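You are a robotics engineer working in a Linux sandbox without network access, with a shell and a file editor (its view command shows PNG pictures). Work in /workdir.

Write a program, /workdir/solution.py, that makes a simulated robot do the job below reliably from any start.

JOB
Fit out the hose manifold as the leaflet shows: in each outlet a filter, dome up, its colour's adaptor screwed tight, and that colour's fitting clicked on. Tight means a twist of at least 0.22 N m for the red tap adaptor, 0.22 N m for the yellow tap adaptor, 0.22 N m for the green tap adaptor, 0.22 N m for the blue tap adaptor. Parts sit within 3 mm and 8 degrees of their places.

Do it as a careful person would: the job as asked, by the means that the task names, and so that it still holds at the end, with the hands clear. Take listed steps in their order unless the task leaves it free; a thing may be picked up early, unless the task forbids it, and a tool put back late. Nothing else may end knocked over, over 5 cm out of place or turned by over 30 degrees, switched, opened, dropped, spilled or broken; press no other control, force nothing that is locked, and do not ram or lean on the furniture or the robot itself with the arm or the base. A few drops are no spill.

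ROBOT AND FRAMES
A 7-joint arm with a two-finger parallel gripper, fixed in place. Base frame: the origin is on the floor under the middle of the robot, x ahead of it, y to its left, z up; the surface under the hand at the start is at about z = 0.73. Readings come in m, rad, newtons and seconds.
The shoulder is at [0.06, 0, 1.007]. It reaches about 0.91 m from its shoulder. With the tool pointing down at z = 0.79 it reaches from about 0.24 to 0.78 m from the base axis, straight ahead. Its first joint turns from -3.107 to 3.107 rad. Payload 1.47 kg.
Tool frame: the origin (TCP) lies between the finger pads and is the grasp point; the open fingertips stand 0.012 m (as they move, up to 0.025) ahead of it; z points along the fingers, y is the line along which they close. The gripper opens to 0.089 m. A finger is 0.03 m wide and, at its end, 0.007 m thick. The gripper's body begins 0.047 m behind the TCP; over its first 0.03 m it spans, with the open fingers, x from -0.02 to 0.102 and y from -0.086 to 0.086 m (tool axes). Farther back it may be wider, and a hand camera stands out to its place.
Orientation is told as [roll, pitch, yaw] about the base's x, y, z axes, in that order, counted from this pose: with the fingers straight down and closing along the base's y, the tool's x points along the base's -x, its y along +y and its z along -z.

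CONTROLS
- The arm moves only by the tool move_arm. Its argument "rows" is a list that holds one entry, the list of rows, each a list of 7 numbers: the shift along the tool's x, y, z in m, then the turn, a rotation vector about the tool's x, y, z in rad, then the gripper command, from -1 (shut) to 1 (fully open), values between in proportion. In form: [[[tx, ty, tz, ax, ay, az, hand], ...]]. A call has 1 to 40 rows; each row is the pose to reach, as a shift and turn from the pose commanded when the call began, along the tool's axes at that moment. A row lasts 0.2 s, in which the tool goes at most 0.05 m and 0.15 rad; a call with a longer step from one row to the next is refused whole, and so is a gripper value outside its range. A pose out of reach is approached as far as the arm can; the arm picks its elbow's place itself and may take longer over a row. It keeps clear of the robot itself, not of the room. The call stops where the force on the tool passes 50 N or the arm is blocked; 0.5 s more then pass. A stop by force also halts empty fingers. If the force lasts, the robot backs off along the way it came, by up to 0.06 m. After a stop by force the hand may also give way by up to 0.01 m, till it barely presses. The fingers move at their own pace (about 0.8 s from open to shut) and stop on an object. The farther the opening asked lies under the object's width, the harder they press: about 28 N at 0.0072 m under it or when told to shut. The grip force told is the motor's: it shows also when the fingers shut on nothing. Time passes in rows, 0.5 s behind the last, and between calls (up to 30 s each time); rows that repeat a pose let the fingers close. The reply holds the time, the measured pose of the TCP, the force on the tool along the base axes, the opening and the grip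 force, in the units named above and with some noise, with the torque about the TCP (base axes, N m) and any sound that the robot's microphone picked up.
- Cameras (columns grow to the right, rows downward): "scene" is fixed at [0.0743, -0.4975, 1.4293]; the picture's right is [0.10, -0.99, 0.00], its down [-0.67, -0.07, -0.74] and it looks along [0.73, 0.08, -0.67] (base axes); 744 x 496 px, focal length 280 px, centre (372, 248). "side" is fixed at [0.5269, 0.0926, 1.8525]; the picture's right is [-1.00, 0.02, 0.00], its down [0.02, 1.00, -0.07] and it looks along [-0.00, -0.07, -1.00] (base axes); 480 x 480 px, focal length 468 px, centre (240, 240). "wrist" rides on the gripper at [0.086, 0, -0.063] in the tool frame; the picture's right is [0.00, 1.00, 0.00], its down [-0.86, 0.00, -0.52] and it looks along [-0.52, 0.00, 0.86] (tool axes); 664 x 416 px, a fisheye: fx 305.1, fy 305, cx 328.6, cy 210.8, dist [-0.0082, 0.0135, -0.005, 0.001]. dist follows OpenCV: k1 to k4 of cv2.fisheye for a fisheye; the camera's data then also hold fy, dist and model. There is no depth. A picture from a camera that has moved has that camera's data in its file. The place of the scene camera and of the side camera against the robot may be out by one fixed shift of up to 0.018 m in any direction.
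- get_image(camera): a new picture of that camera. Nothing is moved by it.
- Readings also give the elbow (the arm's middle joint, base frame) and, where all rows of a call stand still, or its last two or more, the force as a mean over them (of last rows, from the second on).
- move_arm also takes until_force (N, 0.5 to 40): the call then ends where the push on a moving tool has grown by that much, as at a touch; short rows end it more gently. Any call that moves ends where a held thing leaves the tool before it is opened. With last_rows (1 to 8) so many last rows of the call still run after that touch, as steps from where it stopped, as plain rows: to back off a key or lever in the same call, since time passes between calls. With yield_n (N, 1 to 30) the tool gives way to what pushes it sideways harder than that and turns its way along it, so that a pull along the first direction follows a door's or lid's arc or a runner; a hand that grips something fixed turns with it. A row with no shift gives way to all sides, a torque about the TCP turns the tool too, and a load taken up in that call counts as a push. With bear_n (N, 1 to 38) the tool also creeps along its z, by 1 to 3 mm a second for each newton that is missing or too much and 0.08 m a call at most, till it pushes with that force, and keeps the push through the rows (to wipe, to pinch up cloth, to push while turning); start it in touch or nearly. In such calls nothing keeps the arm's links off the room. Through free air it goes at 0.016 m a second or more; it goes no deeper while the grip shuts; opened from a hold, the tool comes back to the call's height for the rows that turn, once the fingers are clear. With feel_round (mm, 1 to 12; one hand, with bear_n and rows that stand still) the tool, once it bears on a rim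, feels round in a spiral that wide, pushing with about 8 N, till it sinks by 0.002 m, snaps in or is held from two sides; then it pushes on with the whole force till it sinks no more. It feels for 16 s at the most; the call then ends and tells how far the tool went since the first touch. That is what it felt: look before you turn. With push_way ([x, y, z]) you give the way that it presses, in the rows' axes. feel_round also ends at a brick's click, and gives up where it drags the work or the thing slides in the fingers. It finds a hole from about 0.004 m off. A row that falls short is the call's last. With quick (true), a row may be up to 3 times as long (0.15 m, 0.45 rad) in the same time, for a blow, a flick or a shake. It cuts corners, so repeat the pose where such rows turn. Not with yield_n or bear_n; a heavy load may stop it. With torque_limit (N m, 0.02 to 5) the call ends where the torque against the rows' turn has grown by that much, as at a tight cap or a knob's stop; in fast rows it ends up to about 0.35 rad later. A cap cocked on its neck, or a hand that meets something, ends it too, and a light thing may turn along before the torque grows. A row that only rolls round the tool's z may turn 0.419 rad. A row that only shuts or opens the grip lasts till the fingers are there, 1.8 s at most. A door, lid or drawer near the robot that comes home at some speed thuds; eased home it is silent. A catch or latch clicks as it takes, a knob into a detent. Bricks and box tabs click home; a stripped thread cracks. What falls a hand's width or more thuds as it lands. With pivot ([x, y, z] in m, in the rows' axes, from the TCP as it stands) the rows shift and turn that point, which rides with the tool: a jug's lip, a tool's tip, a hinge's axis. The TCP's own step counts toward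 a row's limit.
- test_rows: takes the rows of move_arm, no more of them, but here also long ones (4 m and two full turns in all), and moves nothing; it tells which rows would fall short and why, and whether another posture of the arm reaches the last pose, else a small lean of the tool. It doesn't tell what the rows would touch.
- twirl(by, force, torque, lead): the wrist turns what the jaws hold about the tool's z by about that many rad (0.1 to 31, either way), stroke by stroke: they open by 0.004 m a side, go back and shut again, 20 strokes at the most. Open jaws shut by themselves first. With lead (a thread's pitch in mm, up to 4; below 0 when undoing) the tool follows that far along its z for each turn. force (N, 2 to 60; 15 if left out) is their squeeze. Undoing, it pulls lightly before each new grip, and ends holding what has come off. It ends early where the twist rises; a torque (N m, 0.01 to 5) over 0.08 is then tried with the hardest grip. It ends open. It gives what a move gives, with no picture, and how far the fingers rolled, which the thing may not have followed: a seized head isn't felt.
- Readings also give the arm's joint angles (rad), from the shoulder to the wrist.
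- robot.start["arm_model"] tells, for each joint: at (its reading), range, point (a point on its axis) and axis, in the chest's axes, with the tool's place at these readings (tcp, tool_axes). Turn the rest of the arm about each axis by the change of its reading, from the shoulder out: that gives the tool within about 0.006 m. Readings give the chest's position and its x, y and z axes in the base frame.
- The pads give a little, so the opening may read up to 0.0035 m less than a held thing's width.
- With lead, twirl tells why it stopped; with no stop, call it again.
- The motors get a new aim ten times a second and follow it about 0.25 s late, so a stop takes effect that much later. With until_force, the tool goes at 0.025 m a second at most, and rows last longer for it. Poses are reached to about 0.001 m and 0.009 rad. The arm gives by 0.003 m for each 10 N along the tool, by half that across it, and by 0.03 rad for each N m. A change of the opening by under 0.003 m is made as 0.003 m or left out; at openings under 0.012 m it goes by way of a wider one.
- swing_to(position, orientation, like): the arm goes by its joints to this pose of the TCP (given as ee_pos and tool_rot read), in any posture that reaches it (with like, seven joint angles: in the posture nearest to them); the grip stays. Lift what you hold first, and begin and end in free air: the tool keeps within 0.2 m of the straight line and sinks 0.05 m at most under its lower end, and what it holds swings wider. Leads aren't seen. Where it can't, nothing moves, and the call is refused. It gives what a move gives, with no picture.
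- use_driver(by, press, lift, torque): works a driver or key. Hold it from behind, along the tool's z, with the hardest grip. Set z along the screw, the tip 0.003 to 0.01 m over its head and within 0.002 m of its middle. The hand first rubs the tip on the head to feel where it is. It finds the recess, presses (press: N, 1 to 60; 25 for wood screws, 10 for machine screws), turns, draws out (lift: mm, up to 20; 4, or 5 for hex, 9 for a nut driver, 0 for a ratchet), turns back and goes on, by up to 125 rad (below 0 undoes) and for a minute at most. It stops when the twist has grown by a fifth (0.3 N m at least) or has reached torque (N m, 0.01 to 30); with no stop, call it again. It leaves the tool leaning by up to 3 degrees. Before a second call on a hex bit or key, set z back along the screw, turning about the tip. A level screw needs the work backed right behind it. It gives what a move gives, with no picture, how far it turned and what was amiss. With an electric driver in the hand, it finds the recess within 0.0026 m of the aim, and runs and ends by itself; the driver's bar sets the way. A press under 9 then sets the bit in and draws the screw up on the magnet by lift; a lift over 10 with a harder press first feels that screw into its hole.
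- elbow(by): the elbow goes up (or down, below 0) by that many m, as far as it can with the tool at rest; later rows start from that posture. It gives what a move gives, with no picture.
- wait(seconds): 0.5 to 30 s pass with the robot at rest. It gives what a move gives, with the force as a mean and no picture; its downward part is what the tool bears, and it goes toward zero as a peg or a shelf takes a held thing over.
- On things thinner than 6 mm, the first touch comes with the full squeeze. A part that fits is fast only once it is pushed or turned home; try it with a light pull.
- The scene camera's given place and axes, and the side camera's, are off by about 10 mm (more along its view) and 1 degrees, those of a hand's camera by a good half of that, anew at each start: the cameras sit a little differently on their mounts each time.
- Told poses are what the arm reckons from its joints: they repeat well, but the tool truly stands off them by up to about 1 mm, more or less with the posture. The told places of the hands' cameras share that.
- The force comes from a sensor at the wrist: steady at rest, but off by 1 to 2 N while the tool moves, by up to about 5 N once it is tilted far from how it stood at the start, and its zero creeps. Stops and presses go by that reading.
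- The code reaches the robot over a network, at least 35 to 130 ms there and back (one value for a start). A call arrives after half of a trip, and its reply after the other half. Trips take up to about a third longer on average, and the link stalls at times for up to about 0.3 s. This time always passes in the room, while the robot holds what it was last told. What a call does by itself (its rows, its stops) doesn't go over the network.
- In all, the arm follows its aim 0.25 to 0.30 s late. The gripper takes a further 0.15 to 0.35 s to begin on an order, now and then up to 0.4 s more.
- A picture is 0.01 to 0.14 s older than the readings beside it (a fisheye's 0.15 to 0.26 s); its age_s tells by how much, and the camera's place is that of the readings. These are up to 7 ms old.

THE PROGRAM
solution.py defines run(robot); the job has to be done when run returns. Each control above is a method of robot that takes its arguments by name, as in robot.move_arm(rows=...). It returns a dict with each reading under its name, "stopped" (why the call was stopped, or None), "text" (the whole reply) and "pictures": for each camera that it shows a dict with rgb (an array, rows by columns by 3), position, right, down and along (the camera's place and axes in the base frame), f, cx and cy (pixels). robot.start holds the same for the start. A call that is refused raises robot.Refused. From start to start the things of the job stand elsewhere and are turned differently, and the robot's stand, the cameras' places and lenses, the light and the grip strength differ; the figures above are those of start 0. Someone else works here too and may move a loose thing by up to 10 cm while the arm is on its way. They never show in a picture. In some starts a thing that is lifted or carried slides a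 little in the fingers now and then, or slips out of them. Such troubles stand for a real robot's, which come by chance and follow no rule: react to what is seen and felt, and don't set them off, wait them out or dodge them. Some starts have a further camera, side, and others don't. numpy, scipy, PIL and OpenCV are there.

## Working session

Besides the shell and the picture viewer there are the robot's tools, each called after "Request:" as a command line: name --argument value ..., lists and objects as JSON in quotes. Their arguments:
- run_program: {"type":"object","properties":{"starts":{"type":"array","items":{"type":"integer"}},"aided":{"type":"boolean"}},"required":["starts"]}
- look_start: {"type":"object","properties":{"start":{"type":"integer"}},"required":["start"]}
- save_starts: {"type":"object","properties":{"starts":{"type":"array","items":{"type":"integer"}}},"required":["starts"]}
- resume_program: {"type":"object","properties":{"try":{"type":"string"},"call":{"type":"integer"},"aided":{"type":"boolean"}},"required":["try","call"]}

Start 0 reads:
t: 0.0
ee_pos: [0.446, 0.1242, 1.0287]
tool_rot: [0.002, -0.002, 0.0]
ft_force: [0.0, 0.0, 0.0]
wrist_torque: [0.0, 0.0, 0.0]
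gripper_width: 0.0889
finger_force: 0.1
joint angles: [1.244, -0.377, -0.803, 2.114, -0.278, 1.304, -2.588]
elbow: [0.0721, -0.0821, 1.2931]
chest position: [-0.0001, 0.0001, 1.0069]
chest axes: [[1.0, 0.0004, 0.0], [-0.0004, 1.0, 0.0], [0.0, 0.0, 1.0]]
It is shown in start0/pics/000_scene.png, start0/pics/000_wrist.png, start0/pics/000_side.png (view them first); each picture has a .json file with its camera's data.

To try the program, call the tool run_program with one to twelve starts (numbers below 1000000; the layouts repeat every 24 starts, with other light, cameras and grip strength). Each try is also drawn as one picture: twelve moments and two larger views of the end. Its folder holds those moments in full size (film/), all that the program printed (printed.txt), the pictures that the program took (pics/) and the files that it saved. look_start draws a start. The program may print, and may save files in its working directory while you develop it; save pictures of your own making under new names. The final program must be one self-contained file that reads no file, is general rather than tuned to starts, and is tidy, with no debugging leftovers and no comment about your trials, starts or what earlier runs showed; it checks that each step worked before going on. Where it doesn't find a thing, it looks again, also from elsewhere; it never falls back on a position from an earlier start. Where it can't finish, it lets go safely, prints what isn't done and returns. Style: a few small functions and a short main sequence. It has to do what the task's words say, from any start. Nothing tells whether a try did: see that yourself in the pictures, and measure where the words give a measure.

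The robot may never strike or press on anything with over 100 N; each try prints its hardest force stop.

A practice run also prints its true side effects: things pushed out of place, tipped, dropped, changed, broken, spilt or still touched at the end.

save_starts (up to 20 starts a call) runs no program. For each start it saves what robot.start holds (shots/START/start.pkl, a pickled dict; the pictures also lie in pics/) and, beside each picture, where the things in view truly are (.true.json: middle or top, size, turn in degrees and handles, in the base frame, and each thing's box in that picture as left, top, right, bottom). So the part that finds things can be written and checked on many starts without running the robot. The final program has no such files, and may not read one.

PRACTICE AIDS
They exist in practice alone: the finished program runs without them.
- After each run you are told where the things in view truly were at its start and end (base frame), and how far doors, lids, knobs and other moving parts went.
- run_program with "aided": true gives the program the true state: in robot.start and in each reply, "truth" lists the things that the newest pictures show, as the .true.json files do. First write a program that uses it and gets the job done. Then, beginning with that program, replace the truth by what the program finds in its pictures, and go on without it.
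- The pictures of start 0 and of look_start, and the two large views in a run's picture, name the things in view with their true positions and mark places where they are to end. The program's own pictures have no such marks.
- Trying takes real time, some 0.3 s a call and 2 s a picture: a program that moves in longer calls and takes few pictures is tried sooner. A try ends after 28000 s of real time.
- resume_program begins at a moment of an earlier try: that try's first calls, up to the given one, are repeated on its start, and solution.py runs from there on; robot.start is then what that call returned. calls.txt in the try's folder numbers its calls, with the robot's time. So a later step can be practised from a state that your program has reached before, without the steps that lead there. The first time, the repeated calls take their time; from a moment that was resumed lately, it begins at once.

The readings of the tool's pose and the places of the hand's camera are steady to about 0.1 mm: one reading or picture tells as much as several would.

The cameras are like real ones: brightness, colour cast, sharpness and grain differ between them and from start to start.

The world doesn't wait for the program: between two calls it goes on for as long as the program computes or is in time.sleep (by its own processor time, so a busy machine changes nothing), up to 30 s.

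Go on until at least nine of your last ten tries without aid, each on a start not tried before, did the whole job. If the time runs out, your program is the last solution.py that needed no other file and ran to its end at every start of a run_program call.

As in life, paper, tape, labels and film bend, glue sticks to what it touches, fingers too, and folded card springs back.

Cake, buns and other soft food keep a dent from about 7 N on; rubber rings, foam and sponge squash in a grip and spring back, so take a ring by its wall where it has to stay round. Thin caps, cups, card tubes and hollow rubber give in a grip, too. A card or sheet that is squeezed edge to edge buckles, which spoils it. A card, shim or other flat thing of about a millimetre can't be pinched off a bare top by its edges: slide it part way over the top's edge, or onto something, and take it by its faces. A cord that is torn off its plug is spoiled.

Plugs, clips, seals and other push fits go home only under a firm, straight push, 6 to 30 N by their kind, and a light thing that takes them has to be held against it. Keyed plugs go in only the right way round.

```bash
cd /workdir; ls -laR . | head -50; cat start0/pics/*.json; nproc; free -g; python3 -V; pip list 2>/dev/null | head -80
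```

```text
.:
total 16
drwxr-xr-x  4 agent agent 4096 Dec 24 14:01 .
drwxr-xr-x 22 root  root  4096 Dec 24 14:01 ..
drwxr-xr-x  2 agent agent 4096 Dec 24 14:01 pics
drwxr-xr-x  3 agent agent 4096 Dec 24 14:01 start0

./pics:
total 8
drwxr-xr-x 2 agent agent 4096 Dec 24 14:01 .
drwxr-xr-x 4 agent agent 4096 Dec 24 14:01 ..

./start0:
total 12
drwxr-xr-x 3 agent agent 4096 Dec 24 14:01 .
drwxr-xr-x 4 agent agent 4096 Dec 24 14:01 ..
drwxr-xr-x 2 agent agent 4096 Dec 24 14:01 pics

./start0/pics:
total 1080
drwxr-xr-x 2 agent agent   4096 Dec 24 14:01 .
drwxr-xr-x 3 agent agent   4096 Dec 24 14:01 ..
-rw-r--r-- 1 agent agent    199 Jan  1  1970 000_scene.json
-rw-r--r-- 1 agent agent 465497 Jan  1  1970 000_scene.png
-rw-r--r-- 1 agent agent    198 Jan  1  1970 000_side.json
-rw-r--r-- 1 agent agent 278458 Jan  1  1970 000_side.png
-rw-r--r-- 1 agent agent    270 Jan  1  1970 000_wrist.json
-rw-r--r-- 1 agent agent 339570 Jan  1  1970 000_wrist.png
{"position": [0.0743, -0.4975, 1.4293], "right": [0.1018, -0.9948, 0.0], "down": [-0.6712, -0.0687, -0.7381], "along": [0.7343, 0.0752, -0.6747], "f": 280.2, "cx": 372.0, "cy": 248.0, "age_s": 0.083}{"position": [0.5269, 0.0926, 1.8525], "right": [-0.9998, 0.0203, 0.0], "down": [0.0202, 0.9976, -0.0658], "along": [-0.0013, -0.0658, -0.9978], "f": 468.0, "cx": 240.0, "cy": 240.0, "age_s": 0.093}{"position": [0.3603, 0.1239, 1.0919], "right": [-0.0012, 1.0, 0.0016], "down": [0.8552, 0.0003, 0.5184], "along": [0.5185, 0.0021, -0.8552], "f": 305.1, "cx": 328.6, "cy": 210.8, "fy": 305.0, "dist": [-0.0082, 0.0135, -0.005, 0.001], "model": "fisheye", "age_s": 0.247}2
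               total        used        free      shared  buff/cache   available
Mem:               3           0           3           0           0           3
Swap:              0           0           0
Python 3.13.15
```

View /workdir/start0/pics/000_scene.png

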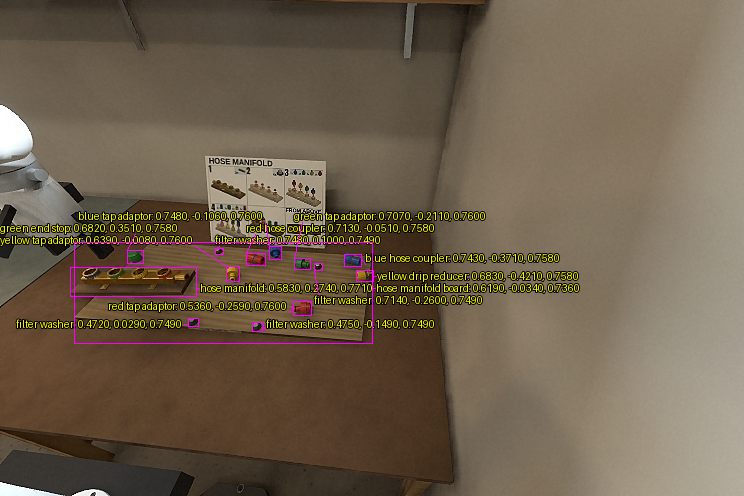

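View /workdir/start0/pics/000_wrist.png

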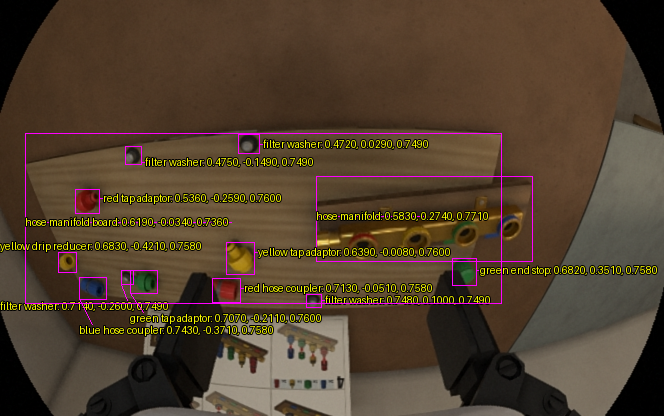

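View /workdir/start0/pics/000_side.png

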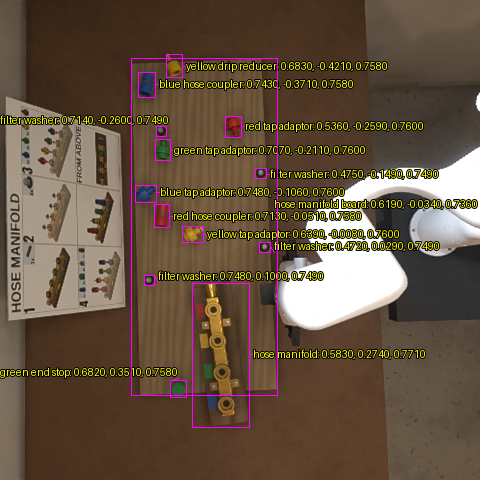

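Request:
save_starts --starts '[0,1,2,3,4,5,6,7,8,9,10,11,12,13,14,15,16,17,18,19]'

```text
shots/0: start.pkl, pics/000_scene.true.json, pics/000_wrist.true.json, pics/000_side.true.json
shots/1: start.pkl, pics/000_scene.true.json, pics/000_wrist.true.json, pics/000_side.true.json
shots/2: start.pkl, pics/000_scene.true.json, pics/000_wrist.true.json, pics/000_side.true.json
shots/3: start.pkl, pics/000_scene.true.json, pics/000_wrist.true.json, pics/000_side.true.json
shots/4: start.pkl, pics/000_scene.true.json, pics/000_wrist.true.json, pics/000_side.true.json
shots/5: start.pkl, pics/000_scene.true.json, pics/000_wrist.true.json, pics/000_side.true.json
shots/6: start.pkl, pics/000_scene.true.json, pics/000_wrist.true.json, pics/000_side.true.json
shots/7: start.pkl, pics/000_scene.true.json, pics/000_wrist.true.json, pics/000_side.true.json
shots/8: start.pkl, pics/000_scene.true.json, pics/000_wrist.true.json, pics/000_side.true.json
shots/9: start.pkl, pics/000_scene.true.json, pics/000_wrist.true.json, pics/000_side.true.json
shots/10: start.pkl, pics/000_scene.true.json, pics/000_wrist.true.json, pics/000_side.true.json
shots/11: start.pkl, pics/000_scene.true.json, pics/000_wrist.true.json, pics/000_side.true.json
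shots/12: start.pkl, pics/000_scene.true.json, pics/000_wrist.true.json, pics/000_side.true.json
shots/13: start.pkl, pics/000_scene.true.json, pics/000_wrist.true.json, pics/000_side.true.json
shots/14: start.pkl, pics/000_scene.true.json, pics/000_wrist.true.json, pics/000_side.true.json
shots/15: start.pkl, pics/000_scene.true.json, pics/000_wrist.true.json, pics/000_side.true.json
shots/16: start.pkl, pics/000_scene.true.json, pics/000_wrist.true.json, pics/000_side.true.json
shots/17: start.pkl, pics/000_scene.true.json, pics/000_wrist.true.json, pics/000_side.true.json
shots/18: start.pkl, pics/000_scene.true.json, pics/000_wrist.true.json, pics/000_side.true.json
shots/19: start.pkl, pics/000_scene.true.json, pics/000_wrist.true.json, pics/000_side.true.json
```

```bash
cd /workdir; python3 -c "
import numpy, scipy, cv2, PIL
print(numpy.__version__, scipy.__version__, cv2.__version__, PIL.__version__)
"; python3 -c "import matplotlib; print(matplotlib.__version__)"; python3 -c "import torch"; python3 -c "import sklearn"; which gcc g++ cc
```

```text
2.3.5 1.16.1 4.12.0 12.3.0Traceback (most recent call last):
  File "<string>", line 1, in <module>
    import matplotlib; print(matplotlib.__version__)
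    ^^^^^^^^^^^^^^^^^
ModuleNotFoundError: No module named 'matplotlib'
Traceback (most recent call last):
  File "<string>", line 1, in <module>
    import torch
ModuleNotFoundError: No module named 'torch'
Traceback (most recent call last):
  File "<string>", line 1, in <module>
    import sklearn
ModuleNotFoundError: No module named 'sklearn'
which: no gcc in (/usr/local/sbin:/usr/local/bin:/usr/sbin:/usr/bin:/sbin:/bin)
which: no g++ in (/usr/local/sbin:/usr/local/bin:/usr/sbin:/usr/bin:/sbin:/bin)
which: no cc in (/usr/local/sbin:/usr/local/bin:/usr/sbin:/usr/bin:/sbin:/bin)
```

```bash
cd /workdir; ls -R shots/0 shots/1; cat shots/0/pics/000_scene.true.json; echo; python3 -c "
import pickle
d=pickle.load(open('shots/0/start.pkl','rb'))
for k,v in d.items():
    if k=='pictures':
        for c,p in v.items(): print(c,{a:(b if a!='rgb' else b.shape) for a,b in p.items()})
    else: print(k,v)
"
```

```text
shots/0:
pics
start.pkl

shots/0/pics:
000_scene.json
000_scene.png
000_scene.true.json
000_side.json
000_side.png
000_side.true.json
000_wrist.json
000_wrist.png
000_wrist.true.json

shots/1:
pics
start.pkl

shots/1/pics:
000_scene.json
000_scene.png
000_scene.true.json
000_side.json
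000_side.png
000_side.true.json
000_wrist.json
000_wrist.png
000_wrist.true.json
{"time_s": 0.0, "things": [{"name": "hose manifold", "centre": [0.583, 0.274, 0.771], "size": [0.324, 0.09, 0.058], "yaw": 96.0, "tilt": 0, "foot_top_z": [0.742, 0.8], "box": [70, 267, 196, 296]}, {"name": "filter washer", "centre": [0.748, 0.1, 0.749], "size": [0.025, 0.025, 0.015], "yaw": 78.0, "tilt": 0, "foot_top_z": [0.742, 0.757], "box": [215, 248, 223, 254]}, {"name": "filter washer", "centre": [0.714, -0.26, 0.749], "size": [0.025, 0.025, 0.015], "yaw": 167.0, "tilt": 0, "foot_top_z": [0.742, 0.757], "box": [314, 263, 322, 270]}, {"name": "filter washer", "centre": [0.472, 0.029, 0.749], "size": [0.025, 0.025, 0.015], "yaw": -48.0, "tilt": 0, "foot_top_z": [0.742, 0.757], "box": [188, 318, 198, 326]}, {"name": "filter washer", "centre": [0.475, -0.149, 0.749], "size": [0.025, 0.025, 0.015], "yaw": -144.0, "tilt": 0, "foot_top_z": [0.742, 0.757], "box": [252, 322, 262, 331]}, {"name": "red tap adaptor", "centre": [0.536, -0.259, 0.76], "size": [0.036, 0.036, 0.047], "yaw": -165.0, "tilt": 90, "foot_top_z": [0.739, 0.781], "box": [293, 301, 311, 315]}, {"name": "red hose coupler", "centre": [0.713, -0.051, 0.758], "size": [0.032, 0.032, 0.05], "yaw": -164.0, "tilt": 93, "foot_top_z": [0.738, 0.777], "box": [246, 253, 265, 265]}, {"name": "yellow tap adaptor", "centre": [0.639, -0.008, 0.76], "size": [0.036, 0.036, 0.047], "yaw": 117.0, "tilt": 90, "foot_top_z": [0.741, 0.779], "box": [226, 266, 239, 281]}, {"name": "yellow drip reducer", "centre": [0.683, -0.421, 0.758], "size": [0.032, 0.032, 0.052], "yaw": -157.0, "tilt": 90, "foot_top_z": [0.739, 0.777], "box": [356, 270, 373, 281]}, {"name": "green tap adaptor", "centre": [0.707, -0.211, 0.76], "size": [0.036, 0.036, 0.047], "yaw":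 174.0, "tilt": 90, "foot_top_z": [0.741, 0.779], "box": [294, 258, 310, 269]}, {"name": "green end stop", "centre": [0.682, 0.351, 0.758], "size": [0.032, 0.032, 0.032], "yaw": 119.0, "tilt": 0, "foot_top_z": [0.742, 0.774], "box": [127, 250, 143, 263]}, {"name": "blue tap adaptor", "centre": [0.748, -0.106, 0.76], "size": [0.036, 0.036, 0.047], "yaw": 119.0, "tilt": 90, "foot_top_z": [0.741, 0.779], "box": [269, 246, 281, 259]}, {"name": "blue hose coupler", "centre": [0.743, -0.371, 0.758], "size": [0.032, 0.032, 0.05], "yaw": -144.0, "tilt": 93, "foot_top_z": [0.74, 0.776], "box": [344, 254, 361, 266]}, {"name": "hose manifold board", "centre": [0.619, -0.034, 0.736], "size": [0.8, 0.32, 0.012], "yaw": -89.0, "tilt": 0, "foot_top_z": [0.73, 0.742], "box": [74, 242, 372, 343]}]}
stopped None
text t: 0.0
ee_pos: [0.446, 0.1242, 1.0287]
tool_rot: [0.002, -0.002, 0.0]
ft_force: [0.0, 0.0, 0.0]
wrist_torque: [0.0, 0.0, 0.0]
gripper_width: 0.0889
finger_force: 0.1
joint angles: [1.244, -0.377, -0.803, 2.114, -0.278, 1.304, -2.588]
elbow: [0.0721, -0.0821, 1.2931]
chest position: [-0.0001, 0.0001, 1.0069]
chest axes: [[1.0, 0.0004, 0.0], [-0.0004, 1.0, 0.0], [0.0, 0.0, 1.0]]
t 0.0
ee_pos [0.446, 0.1242, 1.0287]
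tool_rot [0.002, -0.002, 0.0]
ft_force [0.0, 0.0, 0.0]
wrist_torque [0.0, 0.0, 0.0]
gripper_width 0.0889
finger_force 0.1
joint angles [1.244, -0.377, -0.803, 2.114, -0.278, 1.304, -2.588]
elbow [0.0721, -0.0821, 1.2931]
chest position [-0.0001, 0.0001, 1.0069]
chest axes [[1.0, 0.0004, 0.0], [-0.0004, 1.0, 0.0], [0.0, 0.0, 1.0]]
scene {'position': array([ 0.0743, -0.4975,  1.4293]), 'right': array([ 0.1018, -0.9948,  0.    ]), 'down': array([-0.6712, -0.0687, -0.7381]), 'along': array([ 0.7343,  0.0752, -0.6747]), 'f': 280.2, 'cx': 372.0, 'cy': 248.0, 'age_s': 0.083, 'rgb': (496, 744, 3)}
wrist {'position': array([0.3603, 0.1239, 1.0919]), 'right': array([-0.0012,  1.    ,  0.0016]), 'down': array([8.552e-01, 3.000e-04, 5.184e-01]), 'along': array([ 0.5185,  0.0021, -0.8552]), 'f': 305.1, 'cx': 328.6, 'cy': 210.8, 'fy': 305.0, 'dist': array([-0.0082,  0.0135, -0.005 ,  0.001 ]), 'model': 'fisheye', 'age_s': 0.247, 'rgb': (416, 664, 3)}
side {'position': array([0.5269, 0.0926, 1.8525]), 'right': array([-0.9998,  0.0203,  0.    ]), 'down': array([ 0.0202,  0.9976, -0.0658]), 'along': array([-0.0013, -0.0658, -0.9978]), 'f': 468.0, 'cx': 240.0, 'cy': 240.0, 'age_s': 0.093, 'rgb': (480, 480, 3)}
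arm_model {'at': [1.24459, -0.37682, -0.80233, 2.11342, -0.27716, 1.30463, -2.5885], 'range': [[-3.05433, 3.05433], [-2.02458, 2.05949], [-3.05433, 3.05433], [-0.05236, 3.15905], [-3.05433, 3.05433], [-1.65806, 3.10669], [-3.05433, 3.05433]], 'point': [[0.06, 0.0, 0.0], [0.06, 0.0, 0.0], [0.0254, -0.1021, 0.2724], [0.0721, -0.0821, 0.2859], [0.3811, 0.0837, 0.2684], [0.3811, 0.0837, 0.2684], [0.446, 0.1237, 0.1715]], 'axis': [[0.0, 0.0, 1.0], [-0.9473, 0.3205, 0.0], [-0.1179, -0.3485, 0.9299], [-0.4442, 0.856, 0.2645], [0.8214, 0.5069, -0.2612], [-0.5251, 0.851, 0.0003], [0.0014, 0.0013, -1.0]], 'slides': [False, False, False, False, False, False, False], 'tcp': [0.4462, 0.1239, 0.0217], 'tool_axes': [[-1.0, 0.0002, -0.0014], [0.0002, 1.0, 0.0013], [0.0014, 0.0013, -1.0]]}
```

Request:
save_starts --starts '[20,21,22,23]'

```text
shots/20: start.pkl, pics/000_scene.true.json, pics/000_wrist.true.json, pics/000_side.true.json
shots/21: start.pkl, pics/000_scene.true.json, pics/000_wrist.true.json, pics/000_side.true.json
shots/22: start.pkl, pics/000_scene.true.json, pics/000_wrist.true.json, pics/000_side.true.json
shots/23: start.pkl, pics/000_scene.true.json, pics/000_wrist.true.json, pics/000_side.true.json
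```

```bash
cd /workdir; mkdir -p v; python3 -c "
import json,pickle,glob
for s in range(24):
    d=pickle.load(open(f'shots/{s}/start.pkl','rb'))
    print('==',s,d['ee_pos'],d['tool_rot'],list(d['pictures']), [ (c,p['rgb'].shape,p['f'],p['position'].round(2).tolist()) for c,p in d['pictures'].items()])
    th={}
    for f in glob.glob(f'shots/{s}/pics/*.true.json'):
        for t in json.load(open(f))['things']:
            th[(t['name'],tuple(t['centre']))]=t
    for k in sorted(th):
        t=th[k]; print('   ',t['name'],t['centre'],t['size'],t['yaw'],t['tilt'])
" > v/all.txt; head -120 v/all.txt; grep == v/all.txt
```

```text
== 0 [0.446, 0.1242, 1.0287] [0.002, -0.002, 0.0] ['scene', 'wrist', 'side'] [('scene', (496, 744, 3), 280.2, [0.07, -0.5, 1.43]), ('wrist', (416, 664, 3), 305.1, [0.36, 0.12, 1.09]), ('side', (480, 480, 3), 468.0, [0.53, 0.09, 1.85])]
    blue hose coupler [0.743, -0.371, 0.758] [0.032, 0.032, 0.05] -144.0 93
    blue tap adaptor [0.748, -0.106, 0.76] [0.036, 0.036, 0.047] 119.0 90
    filter washer [0.472, 0.029, 0.749] [0.025, 0.025, 0.015] -48.0 0
    filter washer [0.475, -0.149, 0.749] [0.025, 0.025, 0.015] -144.0 0
    filter washer [0.714, -0.26, 0.749] [0.025, 0.025, 0.015] 167.0 0
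    filter washer [0.748, 0.1, 0.749] [0.025, 0.025, 0.015] 78.0 0
    green end stop [0.682, 0.351, 0.758] [0.032, 0.032, 0.032] 119.0 0
    green tap adaptor [0.707, -0.211, 0.76] [0.036, 0.036, 0.047] 174.0 90
    hose manifold [0.583, 0.274, 0.771] [0.324, 0.09, 0.058] 96.0 0
    hose manifold board [0.619, -0.034, 0.736] [0.8, 0.32, 0.012] -89.0 0
    red hose coupler [0.713, -0.051, 0.758] [0.032, 0.032, 0.05] -164.0 93
    red tap adaptor [0.536, -0.259, 0.76] [0.036, 0.036, 0.047] -165.0 90
    yellow drip reducer [0.683, -0.421, 0.758] [0.032, 0.032, 0.052] -157.0 90
    yellow tap adaptor [0.639, -0.008, 0.76] [0.036, 0.036, 0.047] 117.0 90
== 1 [0.4652, 0.0516, 1.0828] [0.0, 0.0, 0.0] ['scene', 'wrist', 'side'] [('scene', (496, 744, 3), 286.4, [0.21, 0.63, 1.43]), ('wrist', (416, 664, 3), 305.1, [0.38, 0.05, 1.15]), ('side', (480, 480, 3), 578.0, [0.38, 0.03, 1.8])]
    blue hose coupler [0.714, -0.198, 0.758] [0.032, 0.032, 0.05] 123.0 93
    blue tap adaptor [0.717, 0.013, 0.76] [0.036, 0.036, 0.047] 157.0 90
    filter washer [0.548, -0.193, 0.749] [0.025, 0.025, 0.015] 26.0 0
    filter washer [0.72, 0.116, 0.749] [0.025, 0.025, 0.015] -170.0 0
    filter washer [0.767, -0.122, 0.749] [0.025, 0.025, 0.015] -55.0 0
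    filter washer [0.813, 0.313, 0.737] [0.025, 0.025, 0.015] 167.0 0
    green end stop [0.636, 0.356, 0.758] [0.032, 0.032, 0.032] 14.0 0
    green tap adaptor [0.572, -0.256, 0.76] [0.036, 0.036, 0.047] -93.0 90
    hose manifold [0.503, 0.014, 0.771] [0.324, 0.09, 0.058] 116.0 0
    hose manifold board [0.638, 0.035, 0.736] [0.8, 0.32, 0.012] -90.0 0
    red hose coupler [0.662, 0.199, 0.758] [0.032, 0.032, 0.05] -96.0 93
    red tap adaptor [0.637, -0.277, 0.76] [0.036, 0.036, 0.047] -102.0 90
    yellow drip reducer [0.781, -0.308, 0.758] [0.032, 0.032, 0.052] 118.0 89
    yellow tap adaptor [0.555, 0.263, 0.76] [0.036, 0.036, 0.047] -93.0 90
== 2 [0.4244, 0.0118, 1.0425] [0.0, 0.0, 0.002] ['scene', 'wrist', 'side'] [('scene', (496, 744, 3), 305.5, [0.39, 0.64, 1.42]), ('wrist', (416, 664, 3), 305.1, [0.34, 0.01, 1.11]), ('side', (480, 480, 3), 463.1, [0.37, 0.25, 1.76])]
    blue hose coupler [0.723, -0.065, 0.758] [0.032, 0.032, 0.05] 148.0 93
    blue tap adaptor [0.709, 0.089, 0.76] [0.036, 0.036, 0.047] 112.0 90
    filter washer [0.654, 0.395, 0.749] [0.025, 0.025, 0.015] -3.0 0
    filter washer [0.673, 0.204, 0.749] [0.025, 0.025, 0.015] -12.0 0
    filter washer [0.743, -0.149, 0.749] [0.025, 0.025, 0.015] -52.0 0
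    filter washer [0.778, 0.314, 0.749] [0.025, 0.025, 0.015] -73.0 0
    green end stop [0.583, 0.32, 0.758] [0.032, 0.032, 0.032] 77.0 0
    green tap adaptor [0.748, -0.224, 0.76] [0.036, 0.036, 0.047] 125.0 90
    hose manifold [0.47, 0.038, 0.771] [0.324, 0.09, 0.058] -8.0 0
    hose manifold board [0.615, 0.065, 0.736] [0.8, 0.32, 0.012] -94.0 0
    red hose coupler [0.594, 0.376, 0.758] [0.032, 0.032, 0.05] 101.0 93
    red tap adaptor [0.61, -0.067, 0.76] [0.036, 0.036, 0.047] 157.0 90
    yellow drip reducer [0.595, -0.217, 0.758] [0.032, 0.032, 0.052] 178.0 90
    yellow tap adaptor [0.542, 0.243, 0.76] [0.036, 0.036, 0.047] -152.0 90
== 3 [0.4576, -0.07, 1.0398] [0.0, 0.0, 0.002] ['scene', 'wrist', 'side'] [('scene', (496, 744, 3), 304.1, [0.41, 0.48, 1.27]), ('wrist', (416, 664, 3), 305.1, [0.37, -0.07, 1.1]), ('side', (480, 480, 3), 471.9, [0.33, 0.02, 1.81])]
    blue hose coupler [0.676, 0.015, 0.758] [0.032, 0.032, 0.05] -178.0 93
    blue tap adaptor [0.718, 0.086, 0.76] [0.036, 0.036, 0.047] -153.0 90
    filter washer [0.579, -0.334, 0.749] [0.025, 0.025, 0.015] 150.0 0
    filter washer [0.621, -0.074, 0.749] [0.025, 0.025, 0.015] -93.0 0
    filter washer [0.63, 0.03, 0.749] [0.025, 0.025, 0.015] 120.0 0
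    filter washer [0.717, 0.145, 0.749] [0.025, 0.025, 0.015] 121.0 0
    green end stop [0.767, 0.018, 0.758] [0.032, 0.032, 0.032] 149.0 0
    green tap adaptor [0.762, -0.361, 0.76] [0.036, 0.036, 0.047] -139.0 90
    hose manifold [0.466, 0.047, 0.771] [0.324, 0.09, 0.058] 94.0 0
    hose manifold board [0.622, 0.001, 0.736] [0.8, 0.32, 0.012] -92.0 0
    red hose coupler [0.611, 0.32, 0.758] [0.032, 0.032, 0.05] 83.0 93
    red tap adaptor [0.733, -0.058, 0.76] [0.036, 0.036, 0.047] -160.0 90
    yellow drip reducer [0.498, -0.189, 0.758] [0.032, 0.032, 0.052] -151.0 90
    yellow tap adaptor [0.58, 0.261, 0.76] [0.036, 0.036, 0.047] 129.0 90
== 4 [0.3619, -0.3171, 1.0972] [-0.002, 0.0, 0.002] ['scene', 'wrist', 'side'] [('scene', (496, 744, 3), 375.0, [0.23, 0.48, 1.43]), ('wrist', (416, 664, 3), 305.1, [0.28, -0.32, 1.16]), ('side', (480, 480, 3), 555.6, [0.22, 0.04, 1.7])]
    blue hose coupler [0.661, -0.047, 0.758] [0.032, 0.032, 0.05] 56.0 93
    blue tap adaptor [0.56, 0.279, 0.76] [0.036, 0.036, 0.047] -152.0 90
    filter washer [0.542, -0.18, 0.749] [0.025, 0.025, 0.015] 107.0 0
    filter washer [0.602, -0.16, 0.749] [0.025, 0.025, 0.015] 109.0 0
    filter washer [0.662, 0.195, 0.749] [0.025, 0.025, 0.015] -85.0 0
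    filter washer [0.688, -0.297, 0.749] [0.025, 0.025, 0.015] -152.0 0
    green end stop [0.752, 0.193, 0.758] [0.032, 0.032, 0.032] -48.0 0
    green tap adaptor [0.635, -0.229, 0.76] [0.036, 0.036, 0.047] -138.0 90
    hose manifold [0.486, 0.046, 0.771] [0.324, 0.09, 0.058] 128.0 0
    red hose coupler [0.755, 0.3, 0.758] [0.032, 0.032, 0.05] 152.0 93
    red tap adaptor [0.767, -0.092, 0.76] [0.036, 0.036, 0.047] -132.0 90
    yellow drip reducer [0.627, -0.31, 0.758] [0.032, 0.032, 0.052] -168.0 90
    yellow tap adaptor [0.733, 0.025, 0.76] [0.036, 0.036, 0.047] -119.0 90
== 5 [0.4578, 0.0699, 1.0245] [0.0, 0.0, -0.002] ['scene', 'wrist', 'side'] [('scene', (496, 744, 3), 314.4, [0.42, -0.48, 1.27]), ('wrist', (416, 664, 3), 305.1, [0.37, 0.07, 1.09]), ('side', (480, 480, 3), 659.4, [0.14, 0.02, 2.11])]
    blue hose coupler [0.596, -0.301, 0.758] [0.032, 0.032, 0.05] -156.0 93
    blue tap adaptor [0.734, -0.06, 0.76] [0.036, 0.036, 0.047] 92.0 90
    filter washer [0.685, -0.302, 0.749] [0.025, 0.025, 0.015] -32.0 0
    filter washer [0.726, 0.191, 0.749] [0.025, 0.025, 0.015] -77.0 0
    filter washer [0.727, 0.11, 0.749] [0.025, 0.025, 0.015] -159.0 0
    filter washer [0.74, 0.056, 0.749] [0.025, 0.025, 0.015] 179.0 0
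    green end stop [0.568, 0.247, 0.758] [0.032, 0.032, 0.032] -66.0 0
    green tap adaptor [0.678, -0.005, 0.76] [0.036, 0.036, 0.047] -160.0 90
    hose manifold [0.468, -0.016, 0.77] [0.324, 0.09, 0.058] -33.0 4
    hose manifold board [0.638, -0.015, 0.736] [0.8, 0.32, 0.012] -90.0 0
    red hose coupler [0.684, 0.336, 0.758] [0.032, 0.032, 0.05] -140.0 93
    red tap adaptor [0.541, -0.223, 0.76] [0.036, 0.036, 0.047] 174.0 90
    yellow drip reducer [0.726, -0.388, 0.758] [0.032, 0.032, 0.052] -1.0 90
    yellow tap adaptor [0.622, 0.272, 0.76] [0.036, 0.036, 0.047] 163.0 90
== 6 [0.4278, -0.1766, 1.0503] [0.0, 0.0, 0.0] ['scene', 'wrist', 'side'] [('scene', (496, 744, 3), 317.3, [0.07, 0.49, 1.43]), ('wrist', (416, 664, 3), 305.1, [0.34, -0.18, 1.11]), ('side', (480, 480, 3), 530.1, [0.32, 0.15, 1.85])]
    blue hose coupler [0.538, -0.028, 0.758] [0.032, 0.032, 0.05] 40.0 93
    blue tap adaptor [0.685, 0.167, 0.76] [0.036, 0.036, 0.047] 169.0 90
    filter washer [0.565, 0.512, 0.749] [0.025, 0.025, 0.015] 6.0 0
    filter washer [0.641, -0.121, 0.749] [0.025, 0.025, 0.015] -122.0 0
    filter washer [0.709, -0.089, 0.749] [0.025, 0.025, 0.015] -113.0 0
    filter washer [0.714, 0.257, 0.749] [0.025, 0.025, 0.015] -146.0 0
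    green end stop [0.723, 0.548, 0.758] [0.032, 0.032, 0.032] -30.0 0
    green tap adaptor [0.727, -0.027, 0.76] [0.036, 0.036, 0.047] -159.0 90
    hose manifold [0.482, 0.197, 0.771] [0.324, 0.09, 0.058] -124.0 0
    red hose coupler [0.558, 0.443, 0.758] [0.032, 0.032, 0.05] 156.0 93
    red tap adaptor [0.808, -0.199, 0.748] [0.036, 0.036, 0.047] 148.0 92
    yellow drip reducer [0.679, 0.047, 0.758] [0.032, 0.032, 0.052] 173.0 90
    yellow tap adaptor [0.703, 0.318, 0.76] [0.036, 0.036, 0.047] -152.0 90
== 7 [0.401, 0.0796, 1.0414] [0.0, -0.002, 0.002] ['scene', 'wrist', 'side'] [('scene', (496, 744, 3), 279.8, [0.41, 0.64, 1.43]), ('wrist', (416, 664, 3), 305.1, [0.31, 0.08, 1.1]), ('side', (480, 480, 3), 458.7, [0.4, 0.15, 1.76])]
    blue hose coupler [0.501, -0.076, 0.758] [0.032, 0.032, 0.05] -177.0 93
    blue tap adaptor [0.729, 0.196, 0.76] [0.036, 0.036, 0.047] 114.0 90
    filter washer [0.504, 0.035, 0.749] [0.025, 0.025, 0.015] 151.0 0
    filter washer [0.569, -0.168, 0.749] [0.025, 0.025, 0.015] 101.0 0
    filter washer [0.665, 0.402, 0.749] [0.025, 0.025, 0.015] 61.0 0
    filter washer [0.74, 0.141, 0.749] [0.025, 0.025, 0.015] 47.0 0
    green end stop [0.658, 0.257, 0.758] [0.032, 0.032, 0.032] 114.0 0
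    green tap adaptor [0.7, -0.192, 0.76] [0.036, 0.036, 0.047] 101.0 90
    hose manifold [0.522, 0.262, 0.771] [0.324, 0.09, 0.058] -105.0 0
    hose manifold board [0.614, 0.12, 0.736] [0.8, 0.32, 0.012] -93.0 0
    red hose coupler [0.721, 0.462, 0.758] [0.032, 0.032, 0.05] 117.0 93
    red tap adaptor [0.705, -0.064, 0.76] [0.036, 0.036, 0.047] -118.0 90
    yellow drip reducer [0.558, 0.04, 0.758] [0.032, 0.032, 0.052] -141.0 90
    yellow tap adaptor [0.614, 0.06, 0.76] [0.036, 0.036, 0.047] 78.0 90
== 8 [0.3574, -0.0145, 1.0924] [0.0, 0.0, 0.0] ['scene', 'wrist', 'side'] [('scene', (496, 744, 3), 370.2, [0.24, 0.63, 1.27]), ('wrist', (416, 664, 3), 305.1, [0.27, -0.02, 1.16]), ('side', (480, 480, 3), 552.8, [0.41, 0.15, 1.76])]
    blue hose coupler [0.696, 0.127, 0.758] [0.032, 0.032, 0.05] 41.0 93
== 0 [0.446, 0.1242, 1.0287] [0.002, -0.002, 0.0] ['scene', 'wrist', 'side'] [('scene', (496, 744, 3), 280.2, [0.07, -0.5, 1.43]), ('wrist', (416, 664, 3), 305.1, [0.36, 0.12, 1.09]), ('side', (480, 480, 3), 468.0, [0.53, 0.09, 1.85])]
== 1 [0.4652, 0.0516, 1.0828] [0.0, 0.0, 0.0] ['scene', 'wrist', 'side'] [('scene', (496, 744, 3), 286.4, [0.21, 0.63, 1.43]), ('wrist', (416, 664, 3), 305.1, [0.38, 0.05, 1.15]), ('side', (480, 480, 3), 578.0, [0.38, 0.03, 1.8])]
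== 2 [0.4244, 0.0118, 1.0425] [0.0, 0.0, 0.002] ['scene', 'wrist', 'side'] [('scene', (496, 744, 3), 305.5, [0.39, 0.64, 1.42]), ('wrist', (416, 664, 3), 305.1, [0.34, 0.01, 1.11]), ('side', (480, 480, 3), 463.1, [0.37, 0.25, 1.76])]
== 3 [0.4576, -0.07, 1.0398] [0.0, 0.0, 0.002] ['scene', 'wrist', 'side'] [('scene', (496, 744, 3), 304.1, [0.41, 0.48, 1.27]), ('wrist', (416, 664, 3), 305.1, [0.37, -0.07, 1.1]), ('side', (480, 480, 3), 471.9, [0.33, 0.02, 1.81])]
== 4 [0.3619, -0.3171, 1.0972] [-0.002, 0.0, 0.002] ['scene', 'wrist', 'side'] [('scene', (496, 744, 3), 375.0, [0.23, 0.48, 1.43]), ('wrist', (416, 664, 3), 305.1, [0.28, -0.32, 1.16]), ('side', (480, 480, 3), 555.6, [0.22, 0.04, 1.7])]
== 5 [0.4578, 0.0699, 1.0245] [0.0, 0.0, -0.002] ['scene', 'wrist', 'side'] [('scene', (496, 744, 3), 314.4, [0.42, -0.48, 1.27]), ('wrist', (416, 664, 3), 305.1, [0.37, 0.07, 1.09]), ('side', (480, 480, 3), 659.4, [0.14, 0.02, 2.11])]
== 6 [0.4278, -0.1766, 1.0503] [0.0, 0.0, 0.0] ['scene', 'wrist', 'side'] [('scene', (496, 744, 3), 317.3, [0.07, 0.49, 1.43]), ('wrist', (416, 664, 3), 305.1, [0.34, -0.18, 1.11]), ('side', (480, 480, 3), 530.1, [0.32, 0.15, 1.85])]
== 7 [0.401, 0.0796, 1.0414] [0.0, -0.002, 0.002] ['scene', 'wrist', 'side'] [('scene', (496, 744, 3), 279.8, [0.41, 0.64, 1.43]), ('wrist', (416, 664, 3), 305.1, [0.31, 0.08, 1.1]), ('side', (480, 480, 3), 458.7, [0.4, 0.15, 1.76])]
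== 8 [0.3574, -0.0145, 1.0924] [0.0, 0.0, 0.0] ['scene', 'wrist', 'side'] [('scene', (496, 744, 3), 370.2, [0.24, 0.63, 1.27]), ('wrist', (416, 664, 3), 305.1, [0.27, -0.02, 1.16]), ('side', (480, 480, 3), 552.8, [0.41, 0.15, 1.76])]
== 9 [0.3792, 0.098, 1.1028] [0.001, -0.002, 0.002] ['scene', 'wrist', 'side'] [('scene', (496, 744, 3), 299.5, [0.06, -0.48, 1.43]), ('wrist', (416, 664, 3), 305.1, [0.29, 0.1, 1.17]), ('side', (480, 480, 3), 495.5, [0.35, -0.31, 1.75])]
== 10 [0.4246, -0.0198, 1.0865] [-0.004, 0.0, 0.004] ['scene', 'wrist', 'side'] [('scene', (496, 744, 3), 279.4, [0.42, 0.63, 1.43]), ('wrist', (416, 664, 3), 305.1, [0.34, -0.02, 1.15]), ('side', (480, 480, 3), 659.4, [0.22, 0.15, 2.12])]
== 11 [0.4469, -0.1188, 1.0022] [0.0, 0.0, 0.0] ['scene', 'wrist', 'side'] [('scene', (496, 744, 3), 374.4, [0.41, 0.48, 1.27]), ('wrist', (416, 664, 3), 305.1, [0.36, -0.12, 1.07]), ('side', (480, 480, 3), 482.6, [0.39, 0.21, 1.72])]
== 12 [0.4729, -0.1409, 1.0974] [0.0, 0.0, 0.002] ['scene', 'wrist', 'side'] [('scene', (496, 744, 3), 338.9, [0.07, -0.5, 1.43]), ('wrist', (416, 664, 3), 305.1, [0.39, -0.14, 1.16]), ('side', (480, 480, 3), 530.5, [0.38, 0.26, 1.76])]
== 13 [0.4382, 0.3043, 1.056] [0.0, 0.0, 0.002] ['scene', 'wrist', 'side'] [('scene', (496, 744, 3), 319.7, [0.08, 0.48, 1.28]), ('wrist', (416, 664, 3), 305.1, [0.35, 0.3, 1.12]), ('side', (480, 480, 3), 432.1, [0.61, -0.01, 1.82])]
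== 14 [0.4156, -0.2033, 1.0464] [0.002, -0.002, -0.002] ['scene', 'wrist', 'side'] [('scene', (496, 744, 3), 340.1, [0.23, 0.62, 1.27]), ('wrist', (416, 664, 3), 305.1, [0.33, -0.2, 1.11]), ('side', (480, 480, 3), 528.5, [0.3, 0.24, 1.73])]
== 15 [0.4629, 0.0805, 1.0332] [0.0, 0.0, 0.0] ['scene', 'wrist', 'side'] [('scene', (496, 744, 3), 328.9, [0.22, 0.63, 1.42]), ('wrist', (416, 664, 3), 305.1, [0.38, 0.08, 1.1]), ('side', (480, 480, 3), 508.3, [0.42, 0.24, 1.75])]
== 16 [0.4581, -0.0659, 1.0673] [0.0, 0.0, 0.002] ['scene', 'wrist', 'side'] [('scene', (496, 744, 3), 315.5, [0.22, 0.47, 1.27]), ('wrist', (416, 664, 3), 305.1, [0.37, -0.07, 1.13]), ('side', (480, 480, 3), 469.4, [0.32, 0.2, 1.75])]
== 17 [0.3989, 0.2353, 1.048] [0.0, 0.0, 0.0] ['scene', 'wrist', 'side'] [('scene', (496, 744, 3), 304.4, [0.41, 0.63, 1.27]), ('wrist', (416, 664, 3), 305.1, [0.31, 0.24, 1.11]), ('side', (480, 480, 3), 498.3, [0.31, 0.01, 1.82])]
== 18 [0.3944, -0.2421, 1.0845] [0.002, 0.0, 0.0] ['scene', 'wrist', 'side'] [('scene', (496, 744, 3), 309.4, [0.06, 0.48, 1.43]), ('wrist', (416, 664, 3), 305.1, [0.31, -0.24, 1.15]), ('side', (480, 480, 3), 443.8, [0.36, 0.07, 1.8])]
== 19 [0.4633, 0.0709, 1.0452] [0.0, 0.0, 0.0] ['scene', 'wrist', 'side'] [('scene', (496, 744, 3), 299.4, [0.4, 0.48, 1.42]), ('wrist', (416, 664, 3), 305.1, [0.38, 0.07, 1.11]), ('side', (480, 480, 3), 659.4, [0.18, 0.35, 2.08])]
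== 20 [0.4071, 0.0054, 1.1025] [0.002, -0.002, 0.0] ['scene', 'wrist', 'side'] [('scene', (496, 744, 3), 300.3, [0.41, 0.48, 1.27]), ('wrist', (416, 664, 3), 305.1, [0.32, 0.01, 1.17]), ('side', (480, 480, 3), 493.4, [0.32, 0.06, 1.78])]
== 21 [0.3532, 0.4009, 1.0935] [0.002, -0.002, 0.0] ['scene', 'wrist', 'side'] [('scene', (496, 744, 3), 375.2, [0.4, 0.48, 1.26]), ('wrist', (416, 664, 3), 305.1, [0.27, 0.4, 1.16]), ('side', (480, 480, 3), 436.3, [0.3, 0.01, 1.77])]
== 22 [0.4303, 0.187, 1.0748] [0.0, -0.003, 0.0] ['scene', 'wrist', 'side'] [('scene', (496, 744, 3), 286.9, [0.22, 0.48, 1.27]), ('wrist', (416, 664, 3), 305.1, [0.34, 0.19, 1.14]), ('side', (480, 480, 3), 476.7, [0.46, 0.08, 1.81])]
== 23 [0.4231, 0.1521, 1.0539] [0.0, -0.002, 0.002] ['scene', 'wrist', 'side'] [('scene', (496, 744, 3), 382.2, [0.4, -0.48, 1.43]), ('wrist', (416, 664, 3), 305.1, [0.34, 0.15, 1.12]), ('side', (480, 480, 3), 534.8, [0.32, -0.24, 1.76])]
```

```bash
cd /workdir; python3 -c "
import cv2,numpy as np
ims=[]
for s in range(24):
    im=cv2.imread(f'shots/{s}/pics/000_side.png'); im=cv2.resize(im,(480,480)); cv2.putText(im,str(s),(5,25),0,0.9,(0,255,255),2); ims.append(im)
for k in range(2):
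    cv2.imwrite(f'v/side{k}.png',np.vstack([np.hstack(ims[k*12+r*4:k*12+r*4+4]) for r in range(3)]))
"
```

```text
(no output)
```

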